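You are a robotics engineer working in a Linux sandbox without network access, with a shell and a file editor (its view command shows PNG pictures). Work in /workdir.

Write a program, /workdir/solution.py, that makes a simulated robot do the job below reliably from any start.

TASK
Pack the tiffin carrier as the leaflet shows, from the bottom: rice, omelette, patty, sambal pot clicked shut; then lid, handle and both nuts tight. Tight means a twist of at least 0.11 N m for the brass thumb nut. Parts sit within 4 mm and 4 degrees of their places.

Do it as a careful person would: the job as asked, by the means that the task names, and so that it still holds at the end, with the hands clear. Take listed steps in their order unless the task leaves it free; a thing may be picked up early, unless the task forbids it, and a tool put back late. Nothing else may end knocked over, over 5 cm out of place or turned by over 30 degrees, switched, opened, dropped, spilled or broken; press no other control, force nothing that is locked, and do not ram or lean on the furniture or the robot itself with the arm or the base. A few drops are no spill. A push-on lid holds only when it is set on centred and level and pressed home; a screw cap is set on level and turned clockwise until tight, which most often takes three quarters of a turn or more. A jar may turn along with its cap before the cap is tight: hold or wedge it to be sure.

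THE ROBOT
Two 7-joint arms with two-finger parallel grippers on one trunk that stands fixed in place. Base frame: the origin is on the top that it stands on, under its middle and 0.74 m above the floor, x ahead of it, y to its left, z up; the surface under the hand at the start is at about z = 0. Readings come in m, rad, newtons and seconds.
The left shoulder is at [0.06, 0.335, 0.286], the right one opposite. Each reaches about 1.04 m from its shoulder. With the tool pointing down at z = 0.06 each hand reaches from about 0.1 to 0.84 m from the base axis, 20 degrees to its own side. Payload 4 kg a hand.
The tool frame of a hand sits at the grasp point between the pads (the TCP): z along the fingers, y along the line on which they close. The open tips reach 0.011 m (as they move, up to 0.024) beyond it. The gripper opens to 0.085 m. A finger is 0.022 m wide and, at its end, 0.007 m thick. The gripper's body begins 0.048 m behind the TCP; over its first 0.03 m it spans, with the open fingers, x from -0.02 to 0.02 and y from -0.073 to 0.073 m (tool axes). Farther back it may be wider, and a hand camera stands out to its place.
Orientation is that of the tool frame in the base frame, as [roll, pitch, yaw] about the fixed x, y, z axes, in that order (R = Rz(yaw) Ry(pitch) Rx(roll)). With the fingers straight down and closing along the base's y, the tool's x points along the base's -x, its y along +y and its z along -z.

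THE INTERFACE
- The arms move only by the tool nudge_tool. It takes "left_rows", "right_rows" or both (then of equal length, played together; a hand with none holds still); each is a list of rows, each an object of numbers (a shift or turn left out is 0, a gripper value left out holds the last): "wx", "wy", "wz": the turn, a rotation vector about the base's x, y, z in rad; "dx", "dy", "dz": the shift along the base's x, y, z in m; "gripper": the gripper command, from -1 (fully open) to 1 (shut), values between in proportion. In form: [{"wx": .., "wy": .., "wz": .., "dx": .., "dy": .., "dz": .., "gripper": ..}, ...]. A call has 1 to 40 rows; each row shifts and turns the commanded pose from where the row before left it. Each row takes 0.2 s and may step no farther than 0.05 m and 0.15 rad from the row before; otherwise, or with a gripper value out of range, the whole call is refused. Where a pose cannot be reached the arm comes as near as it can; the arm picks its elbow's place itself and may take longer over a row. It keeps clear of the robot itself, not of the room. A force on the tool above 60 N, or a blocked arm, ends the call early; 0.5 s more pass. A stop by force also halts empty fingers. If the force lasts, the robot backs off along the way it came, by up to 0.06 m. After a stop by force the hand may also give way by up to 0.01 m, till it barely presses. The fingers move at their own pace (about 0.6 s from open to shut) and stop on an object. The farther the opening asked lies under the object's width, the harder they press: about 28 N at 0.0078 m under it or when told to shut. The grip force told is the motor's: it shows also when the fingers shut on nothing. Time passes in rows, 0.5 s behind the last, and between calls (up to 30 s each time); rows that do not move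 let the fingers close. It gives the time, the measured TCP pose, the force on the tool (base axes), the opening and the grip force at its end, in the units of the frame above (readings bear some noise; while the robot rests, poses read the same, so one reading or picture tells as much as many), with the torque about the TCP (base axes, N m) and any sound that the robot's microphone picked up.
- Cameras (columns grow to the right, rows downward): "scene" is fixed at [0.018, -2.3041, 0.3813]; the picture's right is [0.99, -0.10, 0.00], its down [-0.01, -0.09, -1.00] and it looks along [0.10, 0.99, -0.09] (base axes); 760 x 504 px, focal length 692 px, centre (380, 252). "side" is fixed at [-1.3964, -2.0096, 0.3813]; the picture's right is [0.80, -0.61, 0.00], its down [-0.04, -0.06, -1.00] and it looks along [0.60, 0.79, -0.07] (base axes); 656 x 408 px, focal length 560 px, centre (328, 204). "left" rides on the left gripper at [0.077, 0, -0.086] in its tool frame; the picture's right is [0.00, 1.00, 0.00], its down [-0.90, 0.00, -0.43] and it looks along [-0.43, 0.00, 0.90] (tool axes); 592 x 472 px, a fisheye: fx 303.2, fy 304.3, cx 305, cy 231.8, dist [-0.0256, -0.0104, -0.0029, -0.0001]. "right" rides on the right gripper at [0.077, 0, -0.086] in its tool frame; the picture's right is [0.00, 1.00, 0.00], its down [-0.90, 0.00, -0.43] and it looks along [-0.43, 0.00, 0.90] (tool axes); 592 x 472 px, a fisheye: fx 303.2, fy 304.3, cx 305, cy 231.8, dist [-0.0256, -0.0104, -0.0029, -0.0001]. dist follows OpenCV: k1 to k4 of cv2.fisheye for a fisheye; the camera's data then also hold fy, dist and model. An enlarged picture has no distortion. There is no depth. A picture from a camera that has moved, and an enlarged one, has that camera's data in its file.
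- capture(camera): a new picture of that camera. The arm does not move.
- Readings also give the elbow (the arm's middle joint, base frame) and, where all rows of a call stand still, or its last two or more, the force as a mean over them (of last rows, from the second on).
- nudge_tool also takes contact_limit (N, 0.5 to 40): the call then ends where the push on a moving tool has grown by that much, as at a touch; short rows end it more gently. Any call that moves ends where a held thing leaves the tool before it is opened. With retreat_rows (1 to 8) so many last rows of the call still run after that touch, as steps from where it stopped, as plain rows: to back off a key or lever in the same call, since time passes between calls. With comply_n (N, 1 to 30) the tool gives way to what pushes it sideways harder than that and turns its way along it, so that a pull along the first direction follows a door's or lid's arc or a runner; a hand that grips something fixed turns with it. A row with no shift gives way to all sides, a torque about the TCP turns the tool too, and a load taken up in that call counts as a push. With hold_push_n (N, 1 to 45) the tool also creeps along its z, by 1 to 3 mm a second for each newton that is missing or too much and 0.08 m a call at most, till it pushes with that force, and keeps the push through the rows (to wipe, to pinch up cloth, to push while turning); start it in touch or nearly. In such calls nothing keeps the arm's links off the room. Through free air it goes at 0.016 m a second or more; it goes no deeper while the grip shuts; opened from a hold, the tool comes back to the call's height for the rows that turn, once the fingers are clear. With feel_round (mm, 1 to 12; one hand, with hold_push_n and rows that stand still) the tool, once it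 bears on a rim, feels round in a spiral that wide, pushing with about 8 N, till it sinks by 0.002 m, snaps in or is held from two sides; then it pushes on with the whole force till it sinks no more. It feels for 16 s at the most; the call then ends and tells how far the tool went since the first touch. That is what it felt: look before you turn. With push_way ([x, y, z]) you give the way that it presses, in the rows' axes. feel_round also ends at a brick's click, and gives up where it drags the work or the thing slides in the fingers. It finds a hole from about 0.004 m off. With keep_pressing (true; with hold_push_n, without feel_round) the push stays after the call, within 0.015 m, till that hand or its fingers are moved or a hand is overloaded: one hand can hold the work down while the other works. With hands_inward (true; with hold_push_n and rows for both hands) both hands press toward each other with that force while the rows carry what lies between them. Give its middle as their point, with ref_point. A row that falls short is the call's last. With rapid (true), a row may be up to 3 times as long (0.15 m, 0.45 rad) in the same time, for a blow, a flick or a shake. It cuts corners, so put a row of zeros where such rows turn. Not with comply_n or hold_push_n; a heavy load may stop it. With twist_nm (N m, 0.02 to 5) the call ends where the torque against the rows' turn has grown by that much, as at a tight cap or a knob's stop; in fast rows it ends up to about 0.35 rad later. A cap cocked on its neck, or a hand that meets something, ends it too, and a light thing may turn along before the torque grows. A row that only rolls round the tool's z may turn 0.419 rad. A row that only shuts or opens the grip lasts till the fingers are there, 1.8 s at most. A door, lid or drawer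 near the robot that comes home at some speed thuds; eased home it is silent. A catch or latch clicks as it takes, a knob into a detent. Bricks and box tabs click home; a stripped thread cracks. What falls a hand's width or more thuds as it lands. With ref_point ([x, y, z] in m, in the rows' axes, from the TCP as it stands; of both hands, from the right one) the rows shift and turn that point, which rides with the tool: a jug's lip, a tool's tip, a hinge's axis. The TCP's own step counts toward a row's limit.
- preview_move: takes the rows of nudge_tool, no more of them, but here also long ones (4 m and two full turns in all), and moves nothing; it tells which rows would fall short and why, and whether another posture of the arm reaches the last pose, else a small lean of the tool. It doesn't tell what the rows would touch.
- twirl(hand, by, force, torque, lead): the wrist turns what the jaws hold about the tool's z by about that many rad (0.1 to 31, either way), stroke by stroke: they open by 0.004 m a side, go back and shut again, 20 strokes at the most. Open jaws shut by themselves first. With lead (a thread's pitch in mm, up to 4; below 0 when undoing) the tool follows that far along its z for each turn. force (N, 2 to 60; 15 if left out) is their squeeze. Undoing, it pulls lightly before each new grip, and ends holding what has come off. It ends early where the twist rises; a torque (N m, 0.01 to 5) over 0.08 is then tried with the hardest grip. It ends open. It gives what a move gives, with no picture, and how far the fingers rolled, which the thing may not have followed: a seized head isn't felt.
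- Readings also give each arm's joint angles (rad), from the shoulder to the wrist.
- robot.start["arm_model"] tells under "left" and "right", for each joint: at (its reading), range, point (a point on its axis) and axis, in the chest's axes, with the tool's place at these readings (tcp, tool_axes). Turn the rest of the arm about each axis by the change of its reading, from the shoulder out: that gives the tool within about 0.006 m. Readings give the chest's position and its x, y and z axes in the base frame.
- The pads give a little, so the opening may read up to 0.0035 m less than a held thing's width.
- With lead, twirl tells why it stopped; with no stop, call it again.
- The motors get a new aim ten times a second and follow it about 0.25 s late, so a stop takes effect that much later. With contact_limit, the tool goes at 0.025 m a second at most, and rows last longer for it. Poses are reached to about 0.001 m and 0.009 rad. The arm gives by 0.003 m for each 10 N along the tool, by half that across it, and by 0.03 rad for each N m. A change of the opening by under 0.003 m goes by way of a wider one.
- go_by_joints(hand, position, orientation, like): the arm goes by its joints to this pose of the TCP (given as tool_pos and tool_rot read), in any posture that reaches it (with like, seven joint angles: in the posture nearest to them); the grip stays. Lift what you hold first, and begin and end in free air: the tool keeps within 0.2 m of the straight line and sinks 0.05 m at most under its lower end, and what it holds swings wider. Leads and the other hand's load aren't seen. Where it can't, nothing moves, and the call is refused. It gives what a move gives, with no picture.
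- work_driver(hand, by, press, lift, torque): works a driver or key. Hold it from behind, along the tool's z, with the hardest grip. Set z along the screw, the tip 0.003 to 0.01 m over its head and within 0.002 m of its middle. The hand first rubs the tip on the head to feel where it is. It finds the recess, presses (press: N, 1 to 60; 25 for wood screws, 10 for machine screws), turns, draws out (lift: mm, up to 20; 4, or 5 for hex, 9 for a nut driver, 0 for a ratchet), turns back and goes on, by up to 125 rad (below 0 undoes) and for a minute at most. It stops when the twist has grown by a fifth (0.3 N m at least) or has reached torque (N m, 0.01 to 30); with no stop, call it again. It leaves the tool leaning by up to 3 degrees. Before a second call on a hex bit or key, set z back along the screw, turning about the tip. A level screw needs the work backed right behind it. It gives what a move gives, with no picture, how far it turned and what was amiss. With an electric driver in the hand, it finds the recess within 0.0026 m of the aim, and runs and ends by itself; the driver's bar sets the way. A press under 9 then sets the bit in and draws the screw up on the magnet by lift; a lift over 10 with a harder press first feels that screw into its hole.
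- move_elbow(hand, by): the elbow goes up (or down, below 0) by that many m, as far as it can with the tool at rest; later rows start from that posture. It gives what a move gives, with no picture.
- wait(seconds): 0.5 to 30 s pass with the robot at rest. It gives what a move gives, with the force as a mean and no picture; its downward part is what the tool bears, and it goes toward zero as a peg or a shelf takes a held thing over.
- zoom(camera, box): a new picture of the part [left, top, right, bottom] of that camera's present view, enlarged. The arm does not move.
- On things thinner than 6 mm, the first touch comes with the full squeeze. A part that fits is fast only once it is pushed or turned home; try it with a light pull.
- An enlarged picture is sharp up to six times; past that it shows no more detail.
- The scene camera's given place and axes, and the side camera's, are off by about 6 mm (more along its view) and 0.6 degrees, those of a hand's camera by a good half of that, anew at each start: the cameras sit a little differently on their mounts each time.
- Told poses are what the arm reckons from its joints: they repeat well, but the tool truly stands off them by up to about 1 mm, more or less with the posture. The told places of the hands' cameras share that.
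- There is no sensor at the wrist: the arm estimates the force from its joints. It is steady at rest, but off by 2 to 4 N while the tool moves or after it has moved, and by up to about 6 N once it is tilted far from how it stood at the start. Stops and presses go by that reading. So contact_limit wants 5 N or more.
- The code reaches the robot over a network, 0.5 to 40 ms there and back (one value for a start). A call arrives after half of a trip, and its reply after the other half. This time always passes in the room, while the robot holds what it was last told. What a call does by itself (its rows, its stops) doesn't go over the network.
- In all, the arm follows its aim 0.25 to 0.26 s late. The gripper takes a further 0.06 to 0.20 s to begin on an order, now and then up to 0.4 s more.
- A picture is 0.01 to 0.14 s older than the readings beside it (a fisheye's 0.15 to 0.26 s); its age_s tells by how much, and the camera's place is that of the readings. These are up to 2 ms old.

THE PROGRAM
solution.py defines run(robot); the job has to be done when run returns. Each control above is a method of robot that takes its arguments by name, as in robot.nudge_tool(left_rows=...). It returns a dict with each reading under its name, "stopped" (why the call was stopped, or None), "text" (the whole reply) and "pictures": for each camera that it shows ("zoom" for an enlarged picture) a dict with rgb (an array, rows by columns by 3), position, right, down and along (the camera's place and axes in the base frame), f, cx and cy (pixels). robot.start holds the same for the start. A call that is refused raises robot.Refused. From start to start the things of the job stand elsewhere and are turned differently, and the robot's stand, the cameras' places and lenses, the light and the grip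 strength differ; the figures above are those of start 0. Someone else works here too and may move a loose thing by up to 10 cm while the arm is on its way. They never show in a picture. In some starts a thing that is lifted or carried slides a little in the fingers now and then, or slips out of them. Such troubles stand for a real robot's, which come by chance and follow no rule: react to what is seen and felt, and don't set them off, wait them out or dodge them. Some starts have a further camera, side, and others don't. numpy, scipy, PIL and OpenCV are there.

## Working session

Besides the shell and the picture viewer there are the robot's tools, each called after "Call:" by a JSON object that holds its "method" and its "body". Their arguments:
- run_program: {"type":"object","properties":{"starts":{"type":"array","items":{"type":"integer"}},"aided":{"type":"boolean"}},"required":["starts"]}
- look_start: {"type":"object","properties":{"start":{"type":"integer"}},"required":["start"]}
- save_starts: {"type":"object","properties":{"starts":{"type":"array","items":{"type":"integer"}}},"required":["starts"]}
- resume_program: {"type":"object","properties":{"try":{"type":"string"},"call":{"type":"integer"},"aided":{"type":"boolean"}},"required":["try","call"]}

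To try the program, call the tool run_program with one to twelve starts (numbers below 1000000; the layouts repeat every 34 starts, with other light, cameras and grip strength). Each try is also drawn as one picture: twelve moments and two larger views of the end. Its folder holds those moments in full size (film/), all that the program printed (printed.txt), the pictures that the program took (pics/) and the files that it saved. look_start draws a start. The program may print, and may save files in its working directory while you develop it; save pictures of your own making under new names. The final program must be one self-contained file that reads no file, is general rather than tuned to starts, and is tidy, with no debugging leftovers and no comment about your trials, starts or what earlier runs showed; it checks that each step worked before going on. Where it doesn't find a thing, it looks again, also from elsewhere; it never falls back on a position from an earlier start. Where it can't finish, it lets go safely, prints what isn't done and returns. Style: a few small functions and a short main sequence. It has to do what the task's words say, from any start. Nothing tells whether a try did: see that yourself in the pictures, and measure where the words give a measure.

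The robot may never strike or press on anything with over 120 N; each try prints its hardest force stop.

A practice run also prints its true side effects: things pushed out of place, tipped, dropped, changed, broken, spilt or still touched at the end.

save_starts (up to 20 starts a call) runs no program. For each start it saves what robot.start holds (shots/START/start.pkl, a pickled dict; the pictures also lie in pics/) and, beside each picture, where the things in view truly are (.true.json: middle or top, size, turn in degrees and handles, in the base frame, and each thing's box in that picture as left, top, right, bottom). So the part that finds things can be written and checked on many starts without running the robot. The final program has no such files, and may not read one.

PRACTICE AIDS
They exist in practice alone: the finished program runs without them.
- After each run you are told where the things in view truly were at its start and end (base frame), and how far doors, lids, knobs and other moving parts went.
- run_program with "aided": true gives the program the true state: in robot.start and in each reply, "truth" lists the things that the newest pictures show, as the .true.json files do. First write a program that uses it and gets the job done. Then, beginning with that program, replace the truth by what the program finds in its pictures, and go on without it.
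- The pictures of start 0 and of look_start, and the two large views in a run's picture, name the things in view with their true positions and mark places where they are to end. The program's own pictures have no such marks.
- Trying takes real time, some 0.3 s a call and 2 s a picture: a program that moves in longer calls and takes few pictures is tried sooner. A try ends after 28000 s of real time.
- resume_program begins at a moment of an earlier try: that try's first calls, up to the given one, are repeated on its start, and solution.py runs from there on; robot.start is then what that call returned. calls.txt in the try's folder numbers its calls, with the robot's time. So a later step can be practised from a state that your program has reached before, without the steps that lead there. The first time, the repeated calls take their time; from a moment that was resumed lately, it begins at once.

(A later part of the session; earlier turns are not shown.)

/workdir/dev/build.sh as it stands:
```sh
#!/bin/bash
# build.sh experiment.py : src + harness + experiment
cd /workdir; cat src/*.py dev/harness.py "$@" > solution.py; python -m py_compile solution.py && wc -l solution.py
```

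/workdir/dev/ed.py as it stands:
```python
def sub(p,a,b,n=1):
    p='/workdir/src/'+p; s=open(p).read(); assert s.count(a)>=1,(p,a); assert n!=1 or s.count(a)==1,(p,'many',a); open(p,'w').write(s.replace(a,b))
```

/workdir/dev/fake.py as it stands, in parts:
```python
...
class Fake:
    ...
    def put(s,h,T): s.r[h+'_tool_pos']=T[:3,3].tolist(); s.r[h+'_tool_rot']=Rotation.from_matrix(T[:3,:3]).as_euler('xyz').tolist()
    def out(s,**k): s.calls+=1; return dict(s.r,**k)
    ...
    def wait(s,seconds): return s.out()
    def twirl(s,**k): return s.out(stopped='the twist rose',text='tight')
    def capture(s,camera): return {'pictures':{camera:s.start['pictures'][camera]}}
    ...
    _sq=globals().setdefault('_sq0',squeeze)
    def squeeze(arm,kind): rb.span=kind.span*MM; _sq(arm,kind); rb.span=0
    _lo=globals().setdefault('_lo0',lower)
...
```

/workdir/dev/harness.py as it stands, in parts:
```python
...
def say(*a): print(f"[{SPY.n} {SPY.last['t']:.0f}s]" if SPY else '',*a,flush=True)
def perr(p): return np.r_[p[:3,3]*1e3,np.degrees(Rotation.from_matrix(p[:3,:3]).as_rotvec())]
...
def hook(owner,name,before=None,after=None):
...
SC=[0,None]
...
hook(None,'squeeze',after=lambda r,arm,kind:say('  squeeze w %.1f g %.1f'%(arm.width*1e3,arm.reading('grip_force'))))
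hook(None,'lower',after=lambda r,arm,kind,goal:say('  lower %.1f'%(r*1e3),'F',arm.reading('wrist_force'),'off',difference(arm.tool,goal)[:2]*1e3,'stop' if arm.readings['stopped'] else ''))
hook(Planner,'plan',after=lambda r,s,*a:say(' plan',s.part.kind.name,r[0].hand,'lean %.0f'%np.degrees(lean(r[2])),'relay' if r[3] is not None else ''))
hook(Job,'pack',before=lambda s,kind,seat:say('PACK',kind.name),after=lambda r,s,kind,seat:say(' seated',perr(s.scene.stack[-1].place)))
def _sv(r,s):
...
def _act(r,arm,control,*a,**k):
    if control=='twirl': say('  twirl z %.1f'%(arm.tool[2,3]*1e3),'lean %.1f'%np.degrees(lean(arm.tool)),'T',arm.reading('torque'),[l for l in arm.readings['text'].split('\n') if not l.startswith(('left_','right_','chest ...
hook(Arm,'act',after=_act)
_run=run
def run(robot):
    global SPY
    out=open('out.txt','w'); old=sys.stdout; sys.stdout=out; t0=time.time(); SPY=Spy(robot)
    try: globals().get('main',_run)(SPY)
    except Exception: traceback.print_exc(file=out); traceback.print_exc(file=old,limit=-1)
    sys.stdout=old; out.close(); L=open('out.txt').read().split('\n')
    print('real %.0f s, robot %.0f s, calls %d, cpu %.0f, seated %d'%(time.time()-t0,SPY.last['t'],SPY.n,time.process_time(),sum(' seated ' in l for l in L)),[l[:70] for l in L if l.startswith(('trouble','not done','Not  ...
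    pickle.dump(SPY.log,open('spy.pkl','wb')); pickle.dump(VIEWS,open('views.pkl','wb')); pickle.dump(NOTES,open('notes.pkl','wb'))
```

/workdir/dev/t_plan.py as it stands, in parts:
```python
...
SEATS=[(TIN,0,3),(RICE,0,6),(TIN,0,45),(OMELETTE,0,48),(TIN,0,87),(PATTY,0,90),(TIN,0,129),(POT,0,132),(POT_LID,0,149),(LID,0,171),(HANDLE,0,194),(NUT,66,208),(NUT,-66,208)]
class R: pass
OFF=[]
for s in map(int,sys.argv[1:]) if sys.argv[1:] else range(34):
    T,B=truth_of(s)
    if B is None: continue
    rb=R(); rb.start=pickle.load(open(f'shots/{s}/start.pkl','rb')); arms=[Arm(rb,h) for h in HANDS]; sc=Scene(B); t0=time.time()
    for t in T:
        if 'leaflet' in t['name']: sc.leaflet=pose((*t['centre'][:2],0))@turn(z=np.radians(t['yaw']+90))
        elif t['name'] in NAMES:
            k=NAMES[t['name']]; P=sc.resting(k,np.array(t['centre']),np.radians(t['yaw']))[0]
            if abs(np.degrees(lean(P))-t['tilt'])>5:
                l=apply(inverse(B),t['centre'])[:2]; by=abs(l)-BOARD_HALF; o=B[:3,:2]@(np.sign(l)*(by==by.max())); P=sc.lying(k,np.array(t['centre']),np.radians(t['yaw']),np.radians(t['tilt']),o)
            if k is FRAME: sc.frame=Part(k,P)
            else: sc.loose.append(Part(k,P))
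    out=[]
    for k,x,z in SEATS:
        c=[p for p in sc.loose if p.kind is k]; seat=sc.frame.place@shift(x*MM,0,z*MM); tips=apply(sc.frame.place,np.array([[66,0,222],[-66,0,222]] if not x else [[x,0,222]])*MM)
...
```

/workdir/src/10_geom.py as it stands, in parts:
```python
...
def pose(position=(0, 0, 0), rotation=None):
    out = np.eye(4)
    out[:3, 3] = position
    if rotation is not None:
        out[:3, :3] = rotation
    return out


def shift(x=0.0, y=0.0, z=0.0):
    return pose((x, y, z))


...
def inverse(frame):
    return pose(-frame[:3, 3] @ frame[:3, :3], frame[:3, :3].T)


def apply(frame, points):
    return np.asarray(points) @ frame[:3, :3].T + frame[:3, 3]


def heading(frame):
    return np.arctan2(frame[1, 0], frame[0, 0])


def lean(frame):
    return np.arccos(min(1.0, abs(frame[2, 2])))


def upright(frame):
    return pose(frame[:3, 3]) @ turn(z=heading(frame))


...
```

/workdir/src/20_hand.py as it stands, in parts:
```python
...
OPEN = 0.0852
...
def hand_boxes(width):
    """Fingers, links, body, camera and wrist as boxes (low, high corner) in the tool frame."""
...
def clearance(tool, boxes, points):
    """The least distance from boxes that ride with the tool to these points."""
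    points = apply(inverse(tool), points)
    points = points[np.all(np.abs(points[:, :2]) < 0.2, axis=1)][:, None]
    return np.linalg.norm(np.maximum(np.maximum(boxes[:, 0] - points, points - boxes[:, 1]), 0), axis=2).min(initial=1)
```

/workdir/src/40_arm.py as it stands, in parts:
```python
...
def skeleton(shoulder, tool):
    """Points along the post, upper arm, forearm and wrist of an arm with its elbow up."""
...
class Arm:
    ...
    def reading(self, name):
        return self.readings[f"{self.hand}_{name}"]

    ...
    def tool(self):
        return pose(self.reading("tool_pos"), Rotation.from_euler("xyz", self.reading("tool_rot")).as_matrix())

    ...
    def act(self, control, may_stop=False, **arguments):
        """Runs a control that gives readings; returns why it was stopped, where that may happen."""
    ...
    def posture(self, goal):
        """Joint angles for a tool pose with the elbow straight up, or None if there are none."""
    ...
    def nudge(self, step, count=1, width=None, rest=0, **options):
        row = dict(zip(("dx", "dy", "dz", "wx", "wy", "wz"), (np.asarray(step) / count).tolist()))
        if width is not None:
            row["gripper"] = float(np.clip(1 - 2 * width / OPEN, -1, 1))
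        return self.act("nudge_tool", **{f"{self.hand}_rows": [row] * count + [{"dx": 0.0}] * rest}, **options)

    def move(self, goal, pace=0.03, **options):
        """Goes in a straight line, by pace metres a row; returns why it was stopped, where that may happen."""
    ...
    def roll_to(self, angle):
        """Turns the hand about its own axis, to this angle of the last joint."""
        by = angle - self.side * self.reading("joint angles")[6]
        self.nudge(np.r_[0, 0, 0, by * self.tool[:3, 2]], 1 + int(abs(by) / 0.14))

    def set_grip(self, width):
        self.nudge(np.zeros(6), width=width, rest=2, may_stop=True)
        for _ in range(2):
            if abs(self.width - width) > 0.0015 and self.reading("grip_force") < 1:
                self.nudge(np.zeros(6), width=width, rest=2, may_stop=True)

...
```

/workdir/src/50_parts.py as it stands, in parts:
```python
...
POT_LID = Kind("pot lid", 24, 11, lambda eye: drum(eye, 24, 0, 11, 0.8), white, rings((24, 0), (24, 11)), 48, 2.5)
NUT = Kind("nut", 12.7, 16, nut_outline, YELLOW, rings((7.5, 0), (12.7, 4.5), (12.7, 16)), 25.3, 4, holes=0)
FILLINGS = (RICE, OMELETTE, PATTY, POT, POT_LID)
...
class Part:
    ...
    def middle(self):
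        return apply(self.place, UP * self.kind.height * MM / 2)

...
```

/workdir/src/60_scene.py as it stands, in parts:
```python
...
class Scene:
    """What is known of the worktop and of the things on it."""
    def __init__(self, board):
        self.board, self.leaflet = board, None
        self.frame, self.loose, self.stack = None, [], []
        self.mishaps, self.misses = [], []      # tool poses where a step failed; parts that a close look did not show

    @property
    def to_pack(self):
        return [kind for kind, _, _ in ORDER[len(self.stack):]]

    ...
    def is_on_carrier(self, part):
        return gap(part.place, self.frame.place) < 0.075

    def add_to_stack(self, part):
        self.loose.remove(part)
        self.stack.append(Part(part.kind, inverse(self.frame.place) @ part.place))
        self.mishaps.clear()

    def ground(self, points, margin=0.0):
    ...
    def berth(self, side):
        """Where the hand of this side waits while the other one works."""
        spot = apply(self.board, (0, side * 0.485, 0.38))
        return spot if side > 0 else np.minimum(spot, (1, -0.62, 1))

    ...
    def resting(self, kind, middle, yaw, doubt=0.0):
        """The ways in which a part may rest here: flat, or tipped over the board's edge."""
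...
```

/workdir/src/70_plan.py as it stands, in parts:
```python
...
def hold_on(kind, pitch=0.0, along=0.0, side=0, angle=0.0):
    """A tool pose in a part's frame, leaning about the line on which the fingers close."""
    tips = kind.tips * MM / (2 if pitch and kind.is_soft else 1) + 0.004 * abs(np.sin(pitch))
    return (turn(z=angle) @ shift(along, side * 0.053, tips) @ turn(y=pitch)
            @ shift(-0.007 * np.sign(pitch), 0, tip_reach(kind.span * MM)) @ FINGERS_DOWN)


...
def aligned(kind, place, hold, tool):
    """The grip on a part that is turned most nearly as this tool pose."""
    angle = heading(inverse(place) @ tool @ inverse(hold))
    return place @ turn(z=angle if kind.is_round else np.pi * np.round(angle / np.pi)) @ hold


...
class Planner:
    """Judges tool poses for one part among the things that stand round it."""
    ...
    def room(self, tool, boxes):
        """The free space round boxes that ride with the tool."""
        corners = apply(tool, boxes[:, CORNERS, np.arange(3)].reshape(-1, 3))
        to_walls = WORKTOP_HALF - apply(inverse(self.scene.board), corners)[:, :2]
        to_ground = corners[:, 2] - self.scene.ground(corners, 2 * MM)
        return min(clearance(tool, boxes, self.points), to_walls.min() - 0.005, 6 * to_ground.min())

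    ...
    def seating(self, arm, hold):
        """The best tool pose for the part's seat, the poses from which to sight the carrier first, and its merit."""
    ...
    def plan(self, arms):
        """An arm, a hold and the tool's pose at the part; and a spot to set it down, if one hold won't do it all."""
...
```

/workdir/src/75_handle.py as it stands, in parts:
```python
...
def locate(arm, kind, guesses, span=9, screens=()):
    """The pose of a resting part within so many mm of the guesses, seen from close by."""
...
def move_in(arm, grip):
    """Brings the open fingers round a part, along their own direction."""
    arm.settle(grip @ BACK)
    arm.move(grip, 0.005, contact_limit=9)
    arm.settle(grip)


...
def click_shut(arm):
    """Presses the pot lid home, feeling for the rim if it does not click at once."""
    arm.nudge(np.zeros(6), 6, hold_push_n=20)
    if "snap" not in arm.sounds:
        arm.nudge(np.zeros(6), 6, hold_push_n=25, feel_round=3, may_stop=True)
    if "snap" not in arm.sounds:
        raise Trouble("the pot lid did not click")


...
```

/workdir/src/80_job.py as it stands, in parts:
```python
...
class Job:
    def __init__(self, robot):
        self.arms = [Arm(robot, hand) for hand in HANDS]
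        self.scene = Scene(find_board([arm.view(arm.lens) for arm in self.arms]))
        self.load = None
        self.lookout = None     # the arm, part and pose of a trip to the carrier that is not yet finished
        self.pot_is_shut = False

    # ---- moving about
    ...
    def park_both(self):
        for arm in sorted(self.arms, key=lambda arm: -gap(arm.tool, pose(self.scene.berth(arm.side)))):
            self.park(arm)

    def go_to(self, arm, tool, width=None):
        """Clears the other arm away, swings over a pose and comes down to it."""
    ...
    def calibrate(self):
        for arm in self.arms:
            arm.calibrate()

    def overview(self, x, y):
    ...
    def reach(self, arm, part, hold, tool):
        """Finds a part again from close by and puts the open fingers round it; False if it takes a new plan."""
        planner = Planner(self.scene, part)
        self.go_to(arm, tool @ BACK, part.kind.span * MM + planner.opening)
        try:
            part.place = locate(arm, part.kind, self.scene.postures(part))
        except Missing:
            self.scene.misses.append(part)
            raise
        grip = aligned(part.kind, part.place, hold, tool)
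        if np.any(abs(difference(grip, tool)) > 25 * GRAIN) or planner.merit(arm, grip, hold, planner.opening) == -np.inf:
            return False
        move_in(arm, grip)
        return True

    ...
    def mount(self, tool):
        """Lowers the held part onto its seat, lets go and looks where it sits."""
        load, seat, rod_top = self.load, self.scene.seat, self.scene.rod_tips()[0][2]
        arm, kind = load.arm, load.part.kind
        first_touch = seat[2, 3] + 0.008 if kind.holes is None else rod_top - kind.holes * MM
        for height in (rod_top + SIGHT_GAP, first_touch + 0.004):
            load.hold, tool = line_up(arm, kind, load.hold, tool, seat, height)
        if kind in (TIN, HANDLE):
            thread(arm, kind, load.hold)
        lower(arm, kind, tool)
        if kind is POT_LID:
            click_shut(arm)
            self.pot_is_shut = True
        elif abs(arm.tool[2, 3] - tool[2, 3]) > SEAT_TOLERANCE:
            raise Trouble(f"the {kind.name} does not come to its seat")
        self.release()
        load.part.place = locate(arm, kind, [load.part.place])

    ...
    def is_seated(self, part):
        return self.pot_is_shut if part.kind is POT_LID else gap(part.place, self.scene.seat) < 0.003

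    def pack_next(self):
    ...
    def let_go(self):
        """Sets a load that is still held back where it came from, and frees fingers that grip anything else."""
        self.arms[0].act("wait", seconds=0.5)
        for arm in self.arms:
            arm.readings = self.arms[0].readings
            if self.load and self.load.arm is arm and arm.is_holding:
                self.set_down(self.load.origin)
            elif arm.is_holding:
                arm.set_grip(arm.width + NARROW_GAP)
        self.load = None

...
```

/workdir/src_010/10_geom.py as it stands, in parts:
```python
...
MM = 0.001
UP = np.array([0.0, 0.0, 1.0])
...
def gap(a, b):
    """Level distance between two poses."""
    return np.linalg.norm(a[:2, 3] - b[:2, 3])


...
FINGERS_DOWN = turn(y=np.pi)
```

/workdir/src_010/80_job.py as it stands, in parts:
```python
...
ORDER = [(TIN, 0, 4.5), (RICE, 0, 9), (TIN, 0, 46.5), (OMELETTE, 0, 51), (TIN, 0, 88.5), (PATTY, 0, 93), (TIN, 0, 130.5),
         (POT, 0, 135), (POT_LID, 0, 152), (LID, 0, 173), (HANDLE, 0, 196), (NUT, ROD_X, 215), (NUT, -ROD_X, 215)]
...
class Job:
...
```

```bash
cd /workdir; python - <<'E'
import sys; sys.path.insert(0,'dev')
from ed import sub
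sub('75_handle.py','''    arm.nudge(np.zeros(6), 6, hold_push_n=20)
''','''    arm.nudge(np.zeros(6), 6, hold_push_n=20, may_stop=True)
''')
sub('80_job.py','''        self.pot_is_shut = False
''','')
sub('80_job.py','''            self.pot_is_shut = True
''','')
sub('80_job.py','''        return self.pot_is_shut if part.kind is POT_LID else gap(part.place, self.scene.seat) < 0.003
''','''        if part.kind is POT_LID:
            return self.scene.is_on_carrier(part) and any("snap" in arm.sounds for arm in self.arms)
        return gap(part.place, self.scene.seat) < 0.003
''')
sub('80_job.py','''        self.arms[0].act("wait", seconds=0.5)
        for arm in self.arms:
            arm.readings = self.arms[0].readings
''','''        for arm in self.arms:
            arm.act("wait", seconds=0.5)
''')
sub('80_job.py','''        for arm in sorted(self.arms, key=lambda arm: -gap(arm.tool, pose(self.scene.berth(arm.side)))):
''','''        for arm in self.arms:
''')
sub('80_job.py','self.scene.misses.append(part)','self.scene.misses.append(replace(part))')
sub('60_scene.py','''        self.mishaps.clear()
''','''        self.mishaps, self.misses = [], []
''')
s=open('dev/harness.py').read()
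s=s.replace("say('  lower %.1f'%(r*1e3),","say('  lower %.1f'%((arm.tool[2,3]-goal[2,3])*1e3),")
s=s.replace("hook(Job,'pack',before=lambda s,kind,seat:say('PACK',kind.name),after=lambda r,s,kind,seat:say(' seated',perr(s.scene.stack[-1].place)))",
"hook(Job,'pack_next',before=lambda s:say('PACK',s.scene.to_pack[0].name),after=lambda r,s:say(' seated',perr(s.scene.stack[-1].place)))\nhook(Job,'find_on_carrier',after=lambda r,s:say(' on carrier?',r,'%.2f'%SC[0]))\nhook(Job,'set_down',before=lambda s,spot:say(' set down',spot[:3,3]*1e3))")
s=s.replace("if control=='twirl': say('  twirl z %.1f'%(arm.tool[2,3]*1e3),'lean %.1f'%np.degrees(lean(arm.tool)),'T',arm.reading('torque'),[l for l in arm.readings['text'].split('\\n') if not l.startswith(('left_','right_','chest','t:','left joints allow','right joints allow','truth'))][:5])",
"if control=='twirl': say('  twirl',arm.tool[:3,3]*1e3,'lean %.1f'%np.degrees(lean(arm.tool)),'j7 %.2f'%arm.reading('joint angles')[6],arm.readings.get('fingers rolled'),arm.readings.get('strokes'))")
s=s.replace("l.startswith(('trouble','not done','Not done'))][:5]","l.startswith(('Trouble','Not done','The hands'))][:4]").replace("[l[:70] for l","[l[9:60] for l")
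open('dev/harness.py','w').write(s)
s=open('dev/t_plan.py').read()
a=s.index("    for k,x,z in SEATS:"); 
s=s[:a]+'''    for k,x,z in ORDER:
        c=[p for p in sc.loose if p.kind is k]; seat=sc.seat
        if c:
          p=min(c,key=lambda p:(apply(inverse(B),p.middle)[1]<0,p.middle[0])); o=k.name[:3]+':'
          try:
            for i in range(3):
                pl=Planner(sc,p); arm,hold,tool,spot=pl.plan(arms); o+=arm.hand[0].upper()+'%.0f'%(pl.room(tool,hand_boxes(k.span*MM+WIDE_GAP)).clip(0,.099)*1e3)
                if spot is None: break
                o+='(%.0f)>'%np.degrees(lean(tool)); p.place=sc.resting(k,apply(spot@inverse(hold),UP*.005),heading(spot@inverse(hold)))[0]
            tl,v,m=pl.seating(arm,hold); o+='/%.0f'%(pl.room(tl,hand_boxes(k.span*MM+NARROW_GAP))*1e3)
          except Trouble as e: o+='FAIL'
          out.append(o); sc.loose.remove(p)
        sc.stack.append(Part(k,shift(x*MM,0,z*MM)))
    print(s,'%.0fs'%(time.time()-t0),*out,flush=True)
'''
open('dev/t_plan.py','w').write(s)
E
grep -n "twirl\|Trouble" dev/harness.py | cut -c1-200
(python dev/t_plan.py $(seq 0 16) > /tmp/p1.txt 2>&1 & python dev/t_plan.py $(seq 17 33) > /tmp/p2.txt 2>&1; wait); cat /tmp/p1.txt /tmp/p2.txt
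```

```text
65:    if control=='twirl': say('  twirl',arm.tool[:3,3]*1e3,'lean %.1f'%np.degrees(lean(arm.tool)),'j7 %.2f'%arm.reading('joint angles')[6],arm.readings.get('fingers rolled'),arm.readings.get('stroke
74:    print('real %.0f s, robot %.0f s, calls %d, cpu %.0f, seated %d'%(time.time()-t0,SPY.last['t'],SPY.n,time.process_time(),sum(' seated ' in l for l in L)),[l[9:60] for l in L if l.startswith(('T
0 9s tin:L46(23)>L47/16 ric:L20(0)>R32/6 tin:L43/16 ome:L50/6 tin:R43/16 pat:R35/5 tin:L85/16 sam:R42/5 pot:R35/6 lid:L99/17 han:L27/4 nut:L29(12)>L33/13 nut:L33/13
1 7s tin:L65(11)>L94/16 ric:L61(0)>R32/6 tin:L27/16 ome:L16/6 tin:L77/16 pat:R20/5 tin:L77/16 sam:R22/5 pot:R35/6 lid:L94/15 han:L27/4 nut:L33/12 nut:R33/13
2 7s tin:R46/16 ric:L36(23)>L21/6 tin:L82/16 ome:L43/6 tin:L61/16 pat:R29/5 tin:R39/16 sam:R30/5 pot:R35/6 lid:L59/17 han:L19(23)>L27/4 nut:L26/12 nut:R33/13
3 12s tin:R15/16 ric:R42/6 tin:L19/16 ome:L61/6 tin:L65/16 pat:R22/5 tin:R16/16 sam:R56/5 pot:R30(34)>R35/6 lid:L99/17 han:L11/4 nut:R32(34)>R33/13 nut:R33/13
4 12s tin:R24/16 ric:L34(35)>L31/6 tin:L37/16 ome:L22(11)>L31/6 tin:L56/16 pat:R58(28)>R58/5 tin:R45/16 sam:R41/5 pot:R35/6 lid:L99/17 han:L27/4 nut:R33/12 nut:R33/12
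5 12s tin:L18/16 ric:L36(23)>L31/6 tin:L39/16 ome:L42(11)>L56/6 tin:L62/16 pat:R36(34)>R57/5 tin:R26/16 sam:R44/5 pot:R31/6 lid:L70/17 han:R15(11)>R27/4 nut:R33/12 nut:R31/12
6 13s tin:R44/16 ric:L41(23)>L50/6 tin:L32/16 ome:L27/6 tin:L93/16 pat:R29(30)>R43/5 tin:R56/16 sam:R53/5 pot:R35(11)>R35/6 lid:L99/17 han:L22/4 nut:L33/13 nut:R33/12
7 14s tin:R28/16 ric:L20/6 tin:L15/16 ome:L44(9)>L39/6 tin:L18/16 pat:R36(34)>L18/5 tin:R12/16 sam:R56/5 pot:R35/6 lid:L99/17 han:R27/4 nut:R33/13 nut:R28/13
8 9s tin:R38/16 ric:L42/6 tin:L40/16 ome:L41(23)>L31/6 tin:R13/16 pat:R39/5 tin:R22/16 sam:R27/5 pot:L35/6 lid:L99/17 han:L27/4 nut:R33/12 nut:R33/12
9 17s tin:L18/16 ric:L35(32)>L37/6 tin:L40/16 ome:L42(11)>L57/6 tin:L55/16 pat:R31(31)>R49/5 tin:R17/16 sam:L16/5 pot:R50(23)>R35/6 lid:L99/17 han:L4/4 nut:R17/12 nut:R21(22)>R33/13
10 19s tin:L21/16 ric:L32(34)>L38/6 tin:L38/16 ome:L41(23)>L61/6 tin:R18/16 pat:R39(23)>R39/5 tin:R26/16 sam:L38/5 pot:R28/6 lid:L99/15 han:R25/4 nut:R33(11)>R33/12 nut:R33/12
11 12s tin:L90/16 ric:R36/6 tin:R79/16 ome:L36(23)>L61/6 tin:L24/16 pat:R30/5 tin:R91/16 sam:R56/5 pot:R35/6 lid:L80/17 han:R27/4 nut:R33/12 nut:R33/12
12 15s tin:L21(11)>L87/16 ric:L41(23)>L19/6 tin:L42/16 ome:L58/6 tin:R18/16 pat:R15/5 tin:R43/16 sam:R27/5 pot:R16/6 lid:L56/15 han:L17(23)>R27/4 nut:L33/12 nut:L33/12
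13 16s tin:R37/16 ric:L49/6 tin:L64/16 ome:L42(11)>L51/6 tin:L98/16 pat:R39(23)>R58/5 tin:R29/16 sam:R56/5 pot:R35(11)>R35/6 lid:L17/17 han:L27/4 nut:R32(34)>R33/13 nut:R16/12
14 17s tin:L16/16 ric:L40(23)>L24/6 tin:L49/16 ome:L61/6 tin:L41/16 pat:R40(11)>R58/5 tin:R50/16 sam:R36/5 pot:L35/6 lid:L99/17 han:L27/4 nut:R32(34)>R33/12 nut:R33/12
15 18s tin:R18/16 ric:L43(11)>R36/6 tin:R78/16 ome:L49/6 tin:R85(11)>R63/16 pat:R58/5 tin:R45/16 sam:R34(34)>R56/5 pot:R35/6 lid:L99/17 han:R24/4 nut:R24(23)>R33/12 nut:R33/12
17 12s tin:L18/16 ric:L58(26)>L34/6 tin:L41/16 ome:L42(11)>L54/6 tin:R78(12)>R99/16 pat:R21/5 tin:R24/16 sam:R17/5 pot:R32/6 lid:L99/15 han:R27/4 nut:R33(11)>R33/13 nut:R33/13
18 13s tin:R93/16 ric:L36(34)>L18/6 tin:L79/16 ome:L41(23)>R57/6 tin:R19(23)>L24/16 pat:R26/5 tin:R44/16 sam:R60(11)>R56/5 pot:R30/6 lid:L79/17 han:R27/4 nut:R33/12 nut:R17/12
19 10s tin:L23/16 ric:L33(35)>L31/6 tin:L25/16 ome:L61/6 tin:L47/16 pat:R26/5 tin:R41/16 sam:R54/5 pot:R34(23)>R35/6 lid:L86/17 han:L27/4 nut:L33/13 nut:R33/12
20 13s tin:R45/16 ric:L30(36)>L31/6 tin:L71/16 ome:L61/6 tin:L68/16 pat:R40(11)>R47/5 tin:R33/16 sam:R30(34)>R51/5 pot:R16/6 lid:L93/17 han:R27/4 nut:R33/13 nut:R19/13
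21 13s tin:R50/16 ric:L17(23)>L39/6 tin:L71/16 ome:L41(23)>L55/6 tin:L71/16 pat:R17/5 tin:R37/16 sam:R55(23)>R56/5 pot:R24/6 lid:L99/17 han:L27/4 nut:R33/12 nut:R15/12
22 12s tin:L57(11)>L88/16 ric:L43(11)>L19/6 tin:L39/16 ome:L61/6 tin:L63/16 pat:L28/5 tin:L31/16 sam:R41/5 pot:R35/6 lid:L99/17 han:R7(23)>L27/4 nut:R33/12 nut:L33/13
23 16s tin:L20/16 ric:R28/6 tin:L70/16 ome:L42(11)>L60/6 tin:L40/16 pat:R58/5 tin:R49/16 sam:R44(11)>R52/5 pot:R35/6 lid:L99/15 han:R27/4 nut:R32(34)>R33/12 nut:R33/12
24 17s tin:R50/16 ric:L36/6 tin:L34/16 ome:L42(11)>L24/6 tin:L48/16 pat:R36(34)>R15/5 tin:R58/16 sam:R56/5 pot:R32(34)>R35/6 lid:L74/15 han:R27/4 nut:L33/12 nut:R33(11)>R33/12
25 14s tin:L87(11)>L95/16 ric:L33(35)>L33/6 tin:L55/16 ome:L44/6 tin:R58/16 pat:L35/5 tin:R29/16 sam:R41/5 pot:R35/6 lid:L99/17 han:L11/4 nut:R31/12 nut:R33/12
26 23s tin:R49/16 ric:L36/6 tin:L33/16 ome:L42(11)>L32/6 tin:L36/16 pat:R49/5 tin:R41/16 sam:R33/5 pot:R35(11)>R35/6 lid:L88/17 han:L27/4 nut:R33(23)>R33/12 nut:R33/13
27 12s tin:L18/16 ric:L41(23)>L19/6 tin:L19/16 ome:L44/6 tin:L70/16 pat:R33/5 tin:R24/16 sam:R56/5 pot:R35/6 lid:L97/17 han:L10/4 nut:L33/13 nut:L33/13
28 19s tin:L24/16 ric:L57/6 tin:L25/16 ome:L17/6 tin:R18/16 pat:R28(34)>R34/5 tin:R40/16 sam:R56/5 pot:R34(23)>R35/6 lid:L99(23)>L99/15 han:R19/4 nut:R33(11)>R33/13 nut:R33/13
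29 27s tin:R42/16 ric:L38(28)>L31/6 tin:L76/16 ome:L50/6 tin:L19/16 pat:R58/5 tin:R44/16 sam:R56(11)>R56/5 pot:R15(23)>R35/6 lid:L99/17 han:L27/4 nut:L33(23)>L30/12 nut:R33/12
30 25s tin:R82/16 ric:L43(11)>L38/6 tin:L43/16 ome:L44(16)>L61/6 tin:R18/16 pat:R36(34)>L21/5 tin:R40/16 sam:R56/5 pot:R35(11)>R35/6 lid:L99/17 han:R19(23)>R27/4 nut:R33/12 nut:R19(22)>R33/12
31 25s tin:R18/16 ric:L44(17)>L25/6 tin:L98/16 ome:L57/6 tin:R76/16 pat:R46/5 tin:R46/16 sam:R56/5 pot:R27(24)>L35/6 lid:L99/17 han:L4/4 nut:R32(34)>R33/12 nut:R33/12
32 22s tin:R18/16 ric:L41(23)>R37/6 tin:L52/16 ome:L36(34)>R59/6 tin:R27(23)>L39/16 pat:L20/5 tin:R19/16 sam:R55(23)>R51/5 pot:R35/6 lid:L99/17 han:R11/4 nut:R33/12 nut:R33/12
33 17s tin:R63/16 ric:R33/6 tin:L57/16 ome:L33/6 tin:R18/16 pat:R17/5 tin:R28/16 sam:L8/5 pot:R30/6 lid:L72/17 han:L11/4 nut:R8/12 nut:R33/13
```

```bash
cd /workdir; cat /tmp/p1.txt /tmp/p2.txt | grep -o '>' | wc -l; cat > dev/t_why.py <<'E'
src=open('dev/t_plan.py').read()
import collections
src=src.replace("class R: pass","""class R: pass
import os
MODE=os.environ.get('MODE','')
if MODE=='old':
    Planner.can_reach=lambda s,arm,tool: arm.posture(tool) is not None and gap(tool,pose(s.scene.berth(-arm.side)))>.24
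if MODE=='nopost':
    def cr(self,arm,tool):
        if arm.posture(tool) is None: return False
        berth = pose(self.scene.berth(-arm.side)) @ FINGERS_DOWN
        own, other = skeleton(arm.shoulder, tool), np.vstack(skeleton(arm.shoulder * (1, -1, 1), berth))
        return (gap(tool, berth) > 0.24 and cdist(np.vstack(own), other).min() > 0.135 and clearance(tool, hand_boxes(OPEN), other) > 0.08)
    Planner.can_reach=cr
""")
exec(src)
E
(MODE=old python dev/t_why.py $(seq 0 15) > /tmp/q1.txt 2>&1 & MODE=nopost python dev/t_why.py $(seq 0 15) > /tmp/q2.txt 2>&1; wait); for f in p1 q1 q2; do grep -o '>' /tmp/$f.txt | wc -l; done; cat /tmp/q1.txt | head -8
```

```text
99
46
42
46
0 21s tin:L46(23)>L47/16 ric:L20(0)>R32/6 tin:L43/16 ome:L50/6 tin:R43/16 pat:R35/5 tin:L85/16 sam:R42/5 pot:R35/6 lid:L99/17 han:L27/4 nut:L16(18)>L33/13 nut:L33/13
1 8s tin:L65(11)>L94/16 ric:L61(0)>R32/6 tin:L27/16 ome:L16/6 tin:L77/16 pat:R20/5 tin:L77/16 sam:R22/5 pot:R35/6 lid:L94/15 han:L27/4 nut:L33/12 nut:R33/13
2 8s tin:R46/16 ric:L36(23)>L21/6 tin:L82/16 ome:L43/6 tin:L61/16 pat:R29/5 tin:R39/16 sam:R30/5 pot:R35/6 lid:L59/17 han:L19(23)>L27/4 nut:L21/12 nut:R33/13
3 10s tin:R15/16 ric:R42/6 tin:L19/16 ome:L61/6 tin:L65/16 pat:R22/5 tin:R16/16 sam:R56/5 pot:L24/6 lid:L99/17 han:L11/4 nut:R32(34)>R33/13 nut:R33/13
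4 14s tin:R24/16 ric:L34(35)>L31/6 tin:L37/16 ome:L22(11)>L31/6 tin:L56/16 pat:R58(28)>R58/5 tin:R45/16 sam:R41/5 pot:R35/6 lid:L99/17 han:L27/4 nut:R33/12 nut:R33/12
5 17s tin:L18/16 ric:L36(23)>L31/6 tin:L39/16 ome:L42(11)>L56/6 tin:L62/16 pat:R36(34)>R57/5 tin:R26/16 sam:R44/5 pot:R31/6 lid:L70/17 han:R15(11)>R27/4 nut:R33/12 nut:R31/12
6 16s tin:R44/16 ric:L41(23)>L50/6 tin:L32/16 ome:L27/6 tin:L93/16 pat:R29(30)>R43/5 tin:R56/16 sam:R53/5 pot:R35(11)>R35/6 lid:L99/17 han:L22/4 nut:L33/13 nut:R33/12
7 12s tin:R28/16 ric:L20/6 tin:L15/16 ome:L44(9)>L39/6 tin:L18/16 pat:L15/5 tin:R12/16 sam:R56/5 pot:R35/6 lid:L99/17 han:R27/4 nut:R33/13 nut:R28/13
```

```bash
cd /workdir; python - <<'E'
s=open('dev/fake.py').read()
s=s.replace("def twirl(s,**k): return s.out(stopped='the twist rose',text='tight')","def twirl(s,hand,**k): s.put(hand,shift(z=-.006)@s.tool(hand)); return s.out(stopped='the twist at the wrist rose to the torque asked for',text='tight')")
s=s.replace("def squeeze(arm,kind): rb.span=kind.span*MM; _sq(arm,kind); rb.span=0","def squeeze(arm,kind): rb.span=kind.span*MM; _sq(arm,kind); rb.span=0")
open('dev/fake.py','w').write(s)
E
timeout 500 python dev/fake.py 0 3 2>&1 | tail -20
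```

```text
The carrier is packed and both nuts are tight.
0 399 8
The carrier is packed and both nuts are tight.
3 379 7
```

```bash
cd /workdir; cat > dev/ex10.py <<'E'
OVERSHOOT,SEAT_TOLERANCE=.006,.006
_add=Scene.add_to_stack; JOB=[None]
hook(Job,'calibrate',before=lambda s:JOB.__setitem__(0,s))
def probe_carrier(tag,arm,tool):
    job=JOB[0]; scene=job.scene; kind=scene.to_pack[0]
    try:
        job.go_to(arm,tool,OPEN)
        locate0(arm,kind,[shift(z=-d)@scene.seat for d in ((0,.003,.006) if kind is NUT else (0,))],24 if kind in FILLINGS else 5)
    except Missing: pass
    say('ONCARRIER',tag,kind.name.replace(' ','_'),'%.2f'%SC[0],'gap %.1f'%(gap(SC[1],scene.seat)*1e3))
locate0=locate
def add(scene,part):
    arm,_,tool=JOB[0].lookout
    probe_carrier('pos',arm,tool); _add(scene,part)
    if scene.to_pack and scene.to_pack[0] is not NUT: probe_carrier('neg',arm,tool)
Scene.add_to_stack=add
def twist_probe(job,nut):
    place=job.scene.frame.place@nut.place; arm=min(job.arms,key=lambda a:gap(a.tool,place)); hold=hold_on(NUT)
    grip=aligned(NUT,upright(place),hold,arm.tool); job.go_to(arm,grip@BACK,NUT.span*MM+NARROW_GAP)
    grip=aligned(NUT,upright(locate(arm,NUT,[place])),hold,grip); move_in(arm,grip); arm.roll_to(0); arm.set_grip(0)
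    arm.act('wait',seconds=1); t0=arm.reading('torque')[2]; h0=heading(arm.tool); o=[]
    for i in range(10):
        arm.nudge(np.r_[0,0,0,0,0,-.012],1,rest=3,may_stop=True); t=arm.reading('torque')[2]-t0; o.append('%.1f:%.2f'%(np.degrees(heading(arm.tool)-h0),t))
        if abs(t)>.25: break
    say('TWIST',*o); arm.set_grip(NUT.span*MM+NARROW_GAP); arm.move(arm.tool@BACK,.015)
_wd=Job.withdraw
def wd(job):
    if not job.scene.to_pack:
        try:
            for nut in job.scene.stack[:-3:-1]: twist_probe(job,nut)
        except Trouble as e: say('probe failed',e)
    _wd(job)
Job.withdraw=wd
E
dev/build.sh dev/ex10.py
```

```text
1575 solution.py
```

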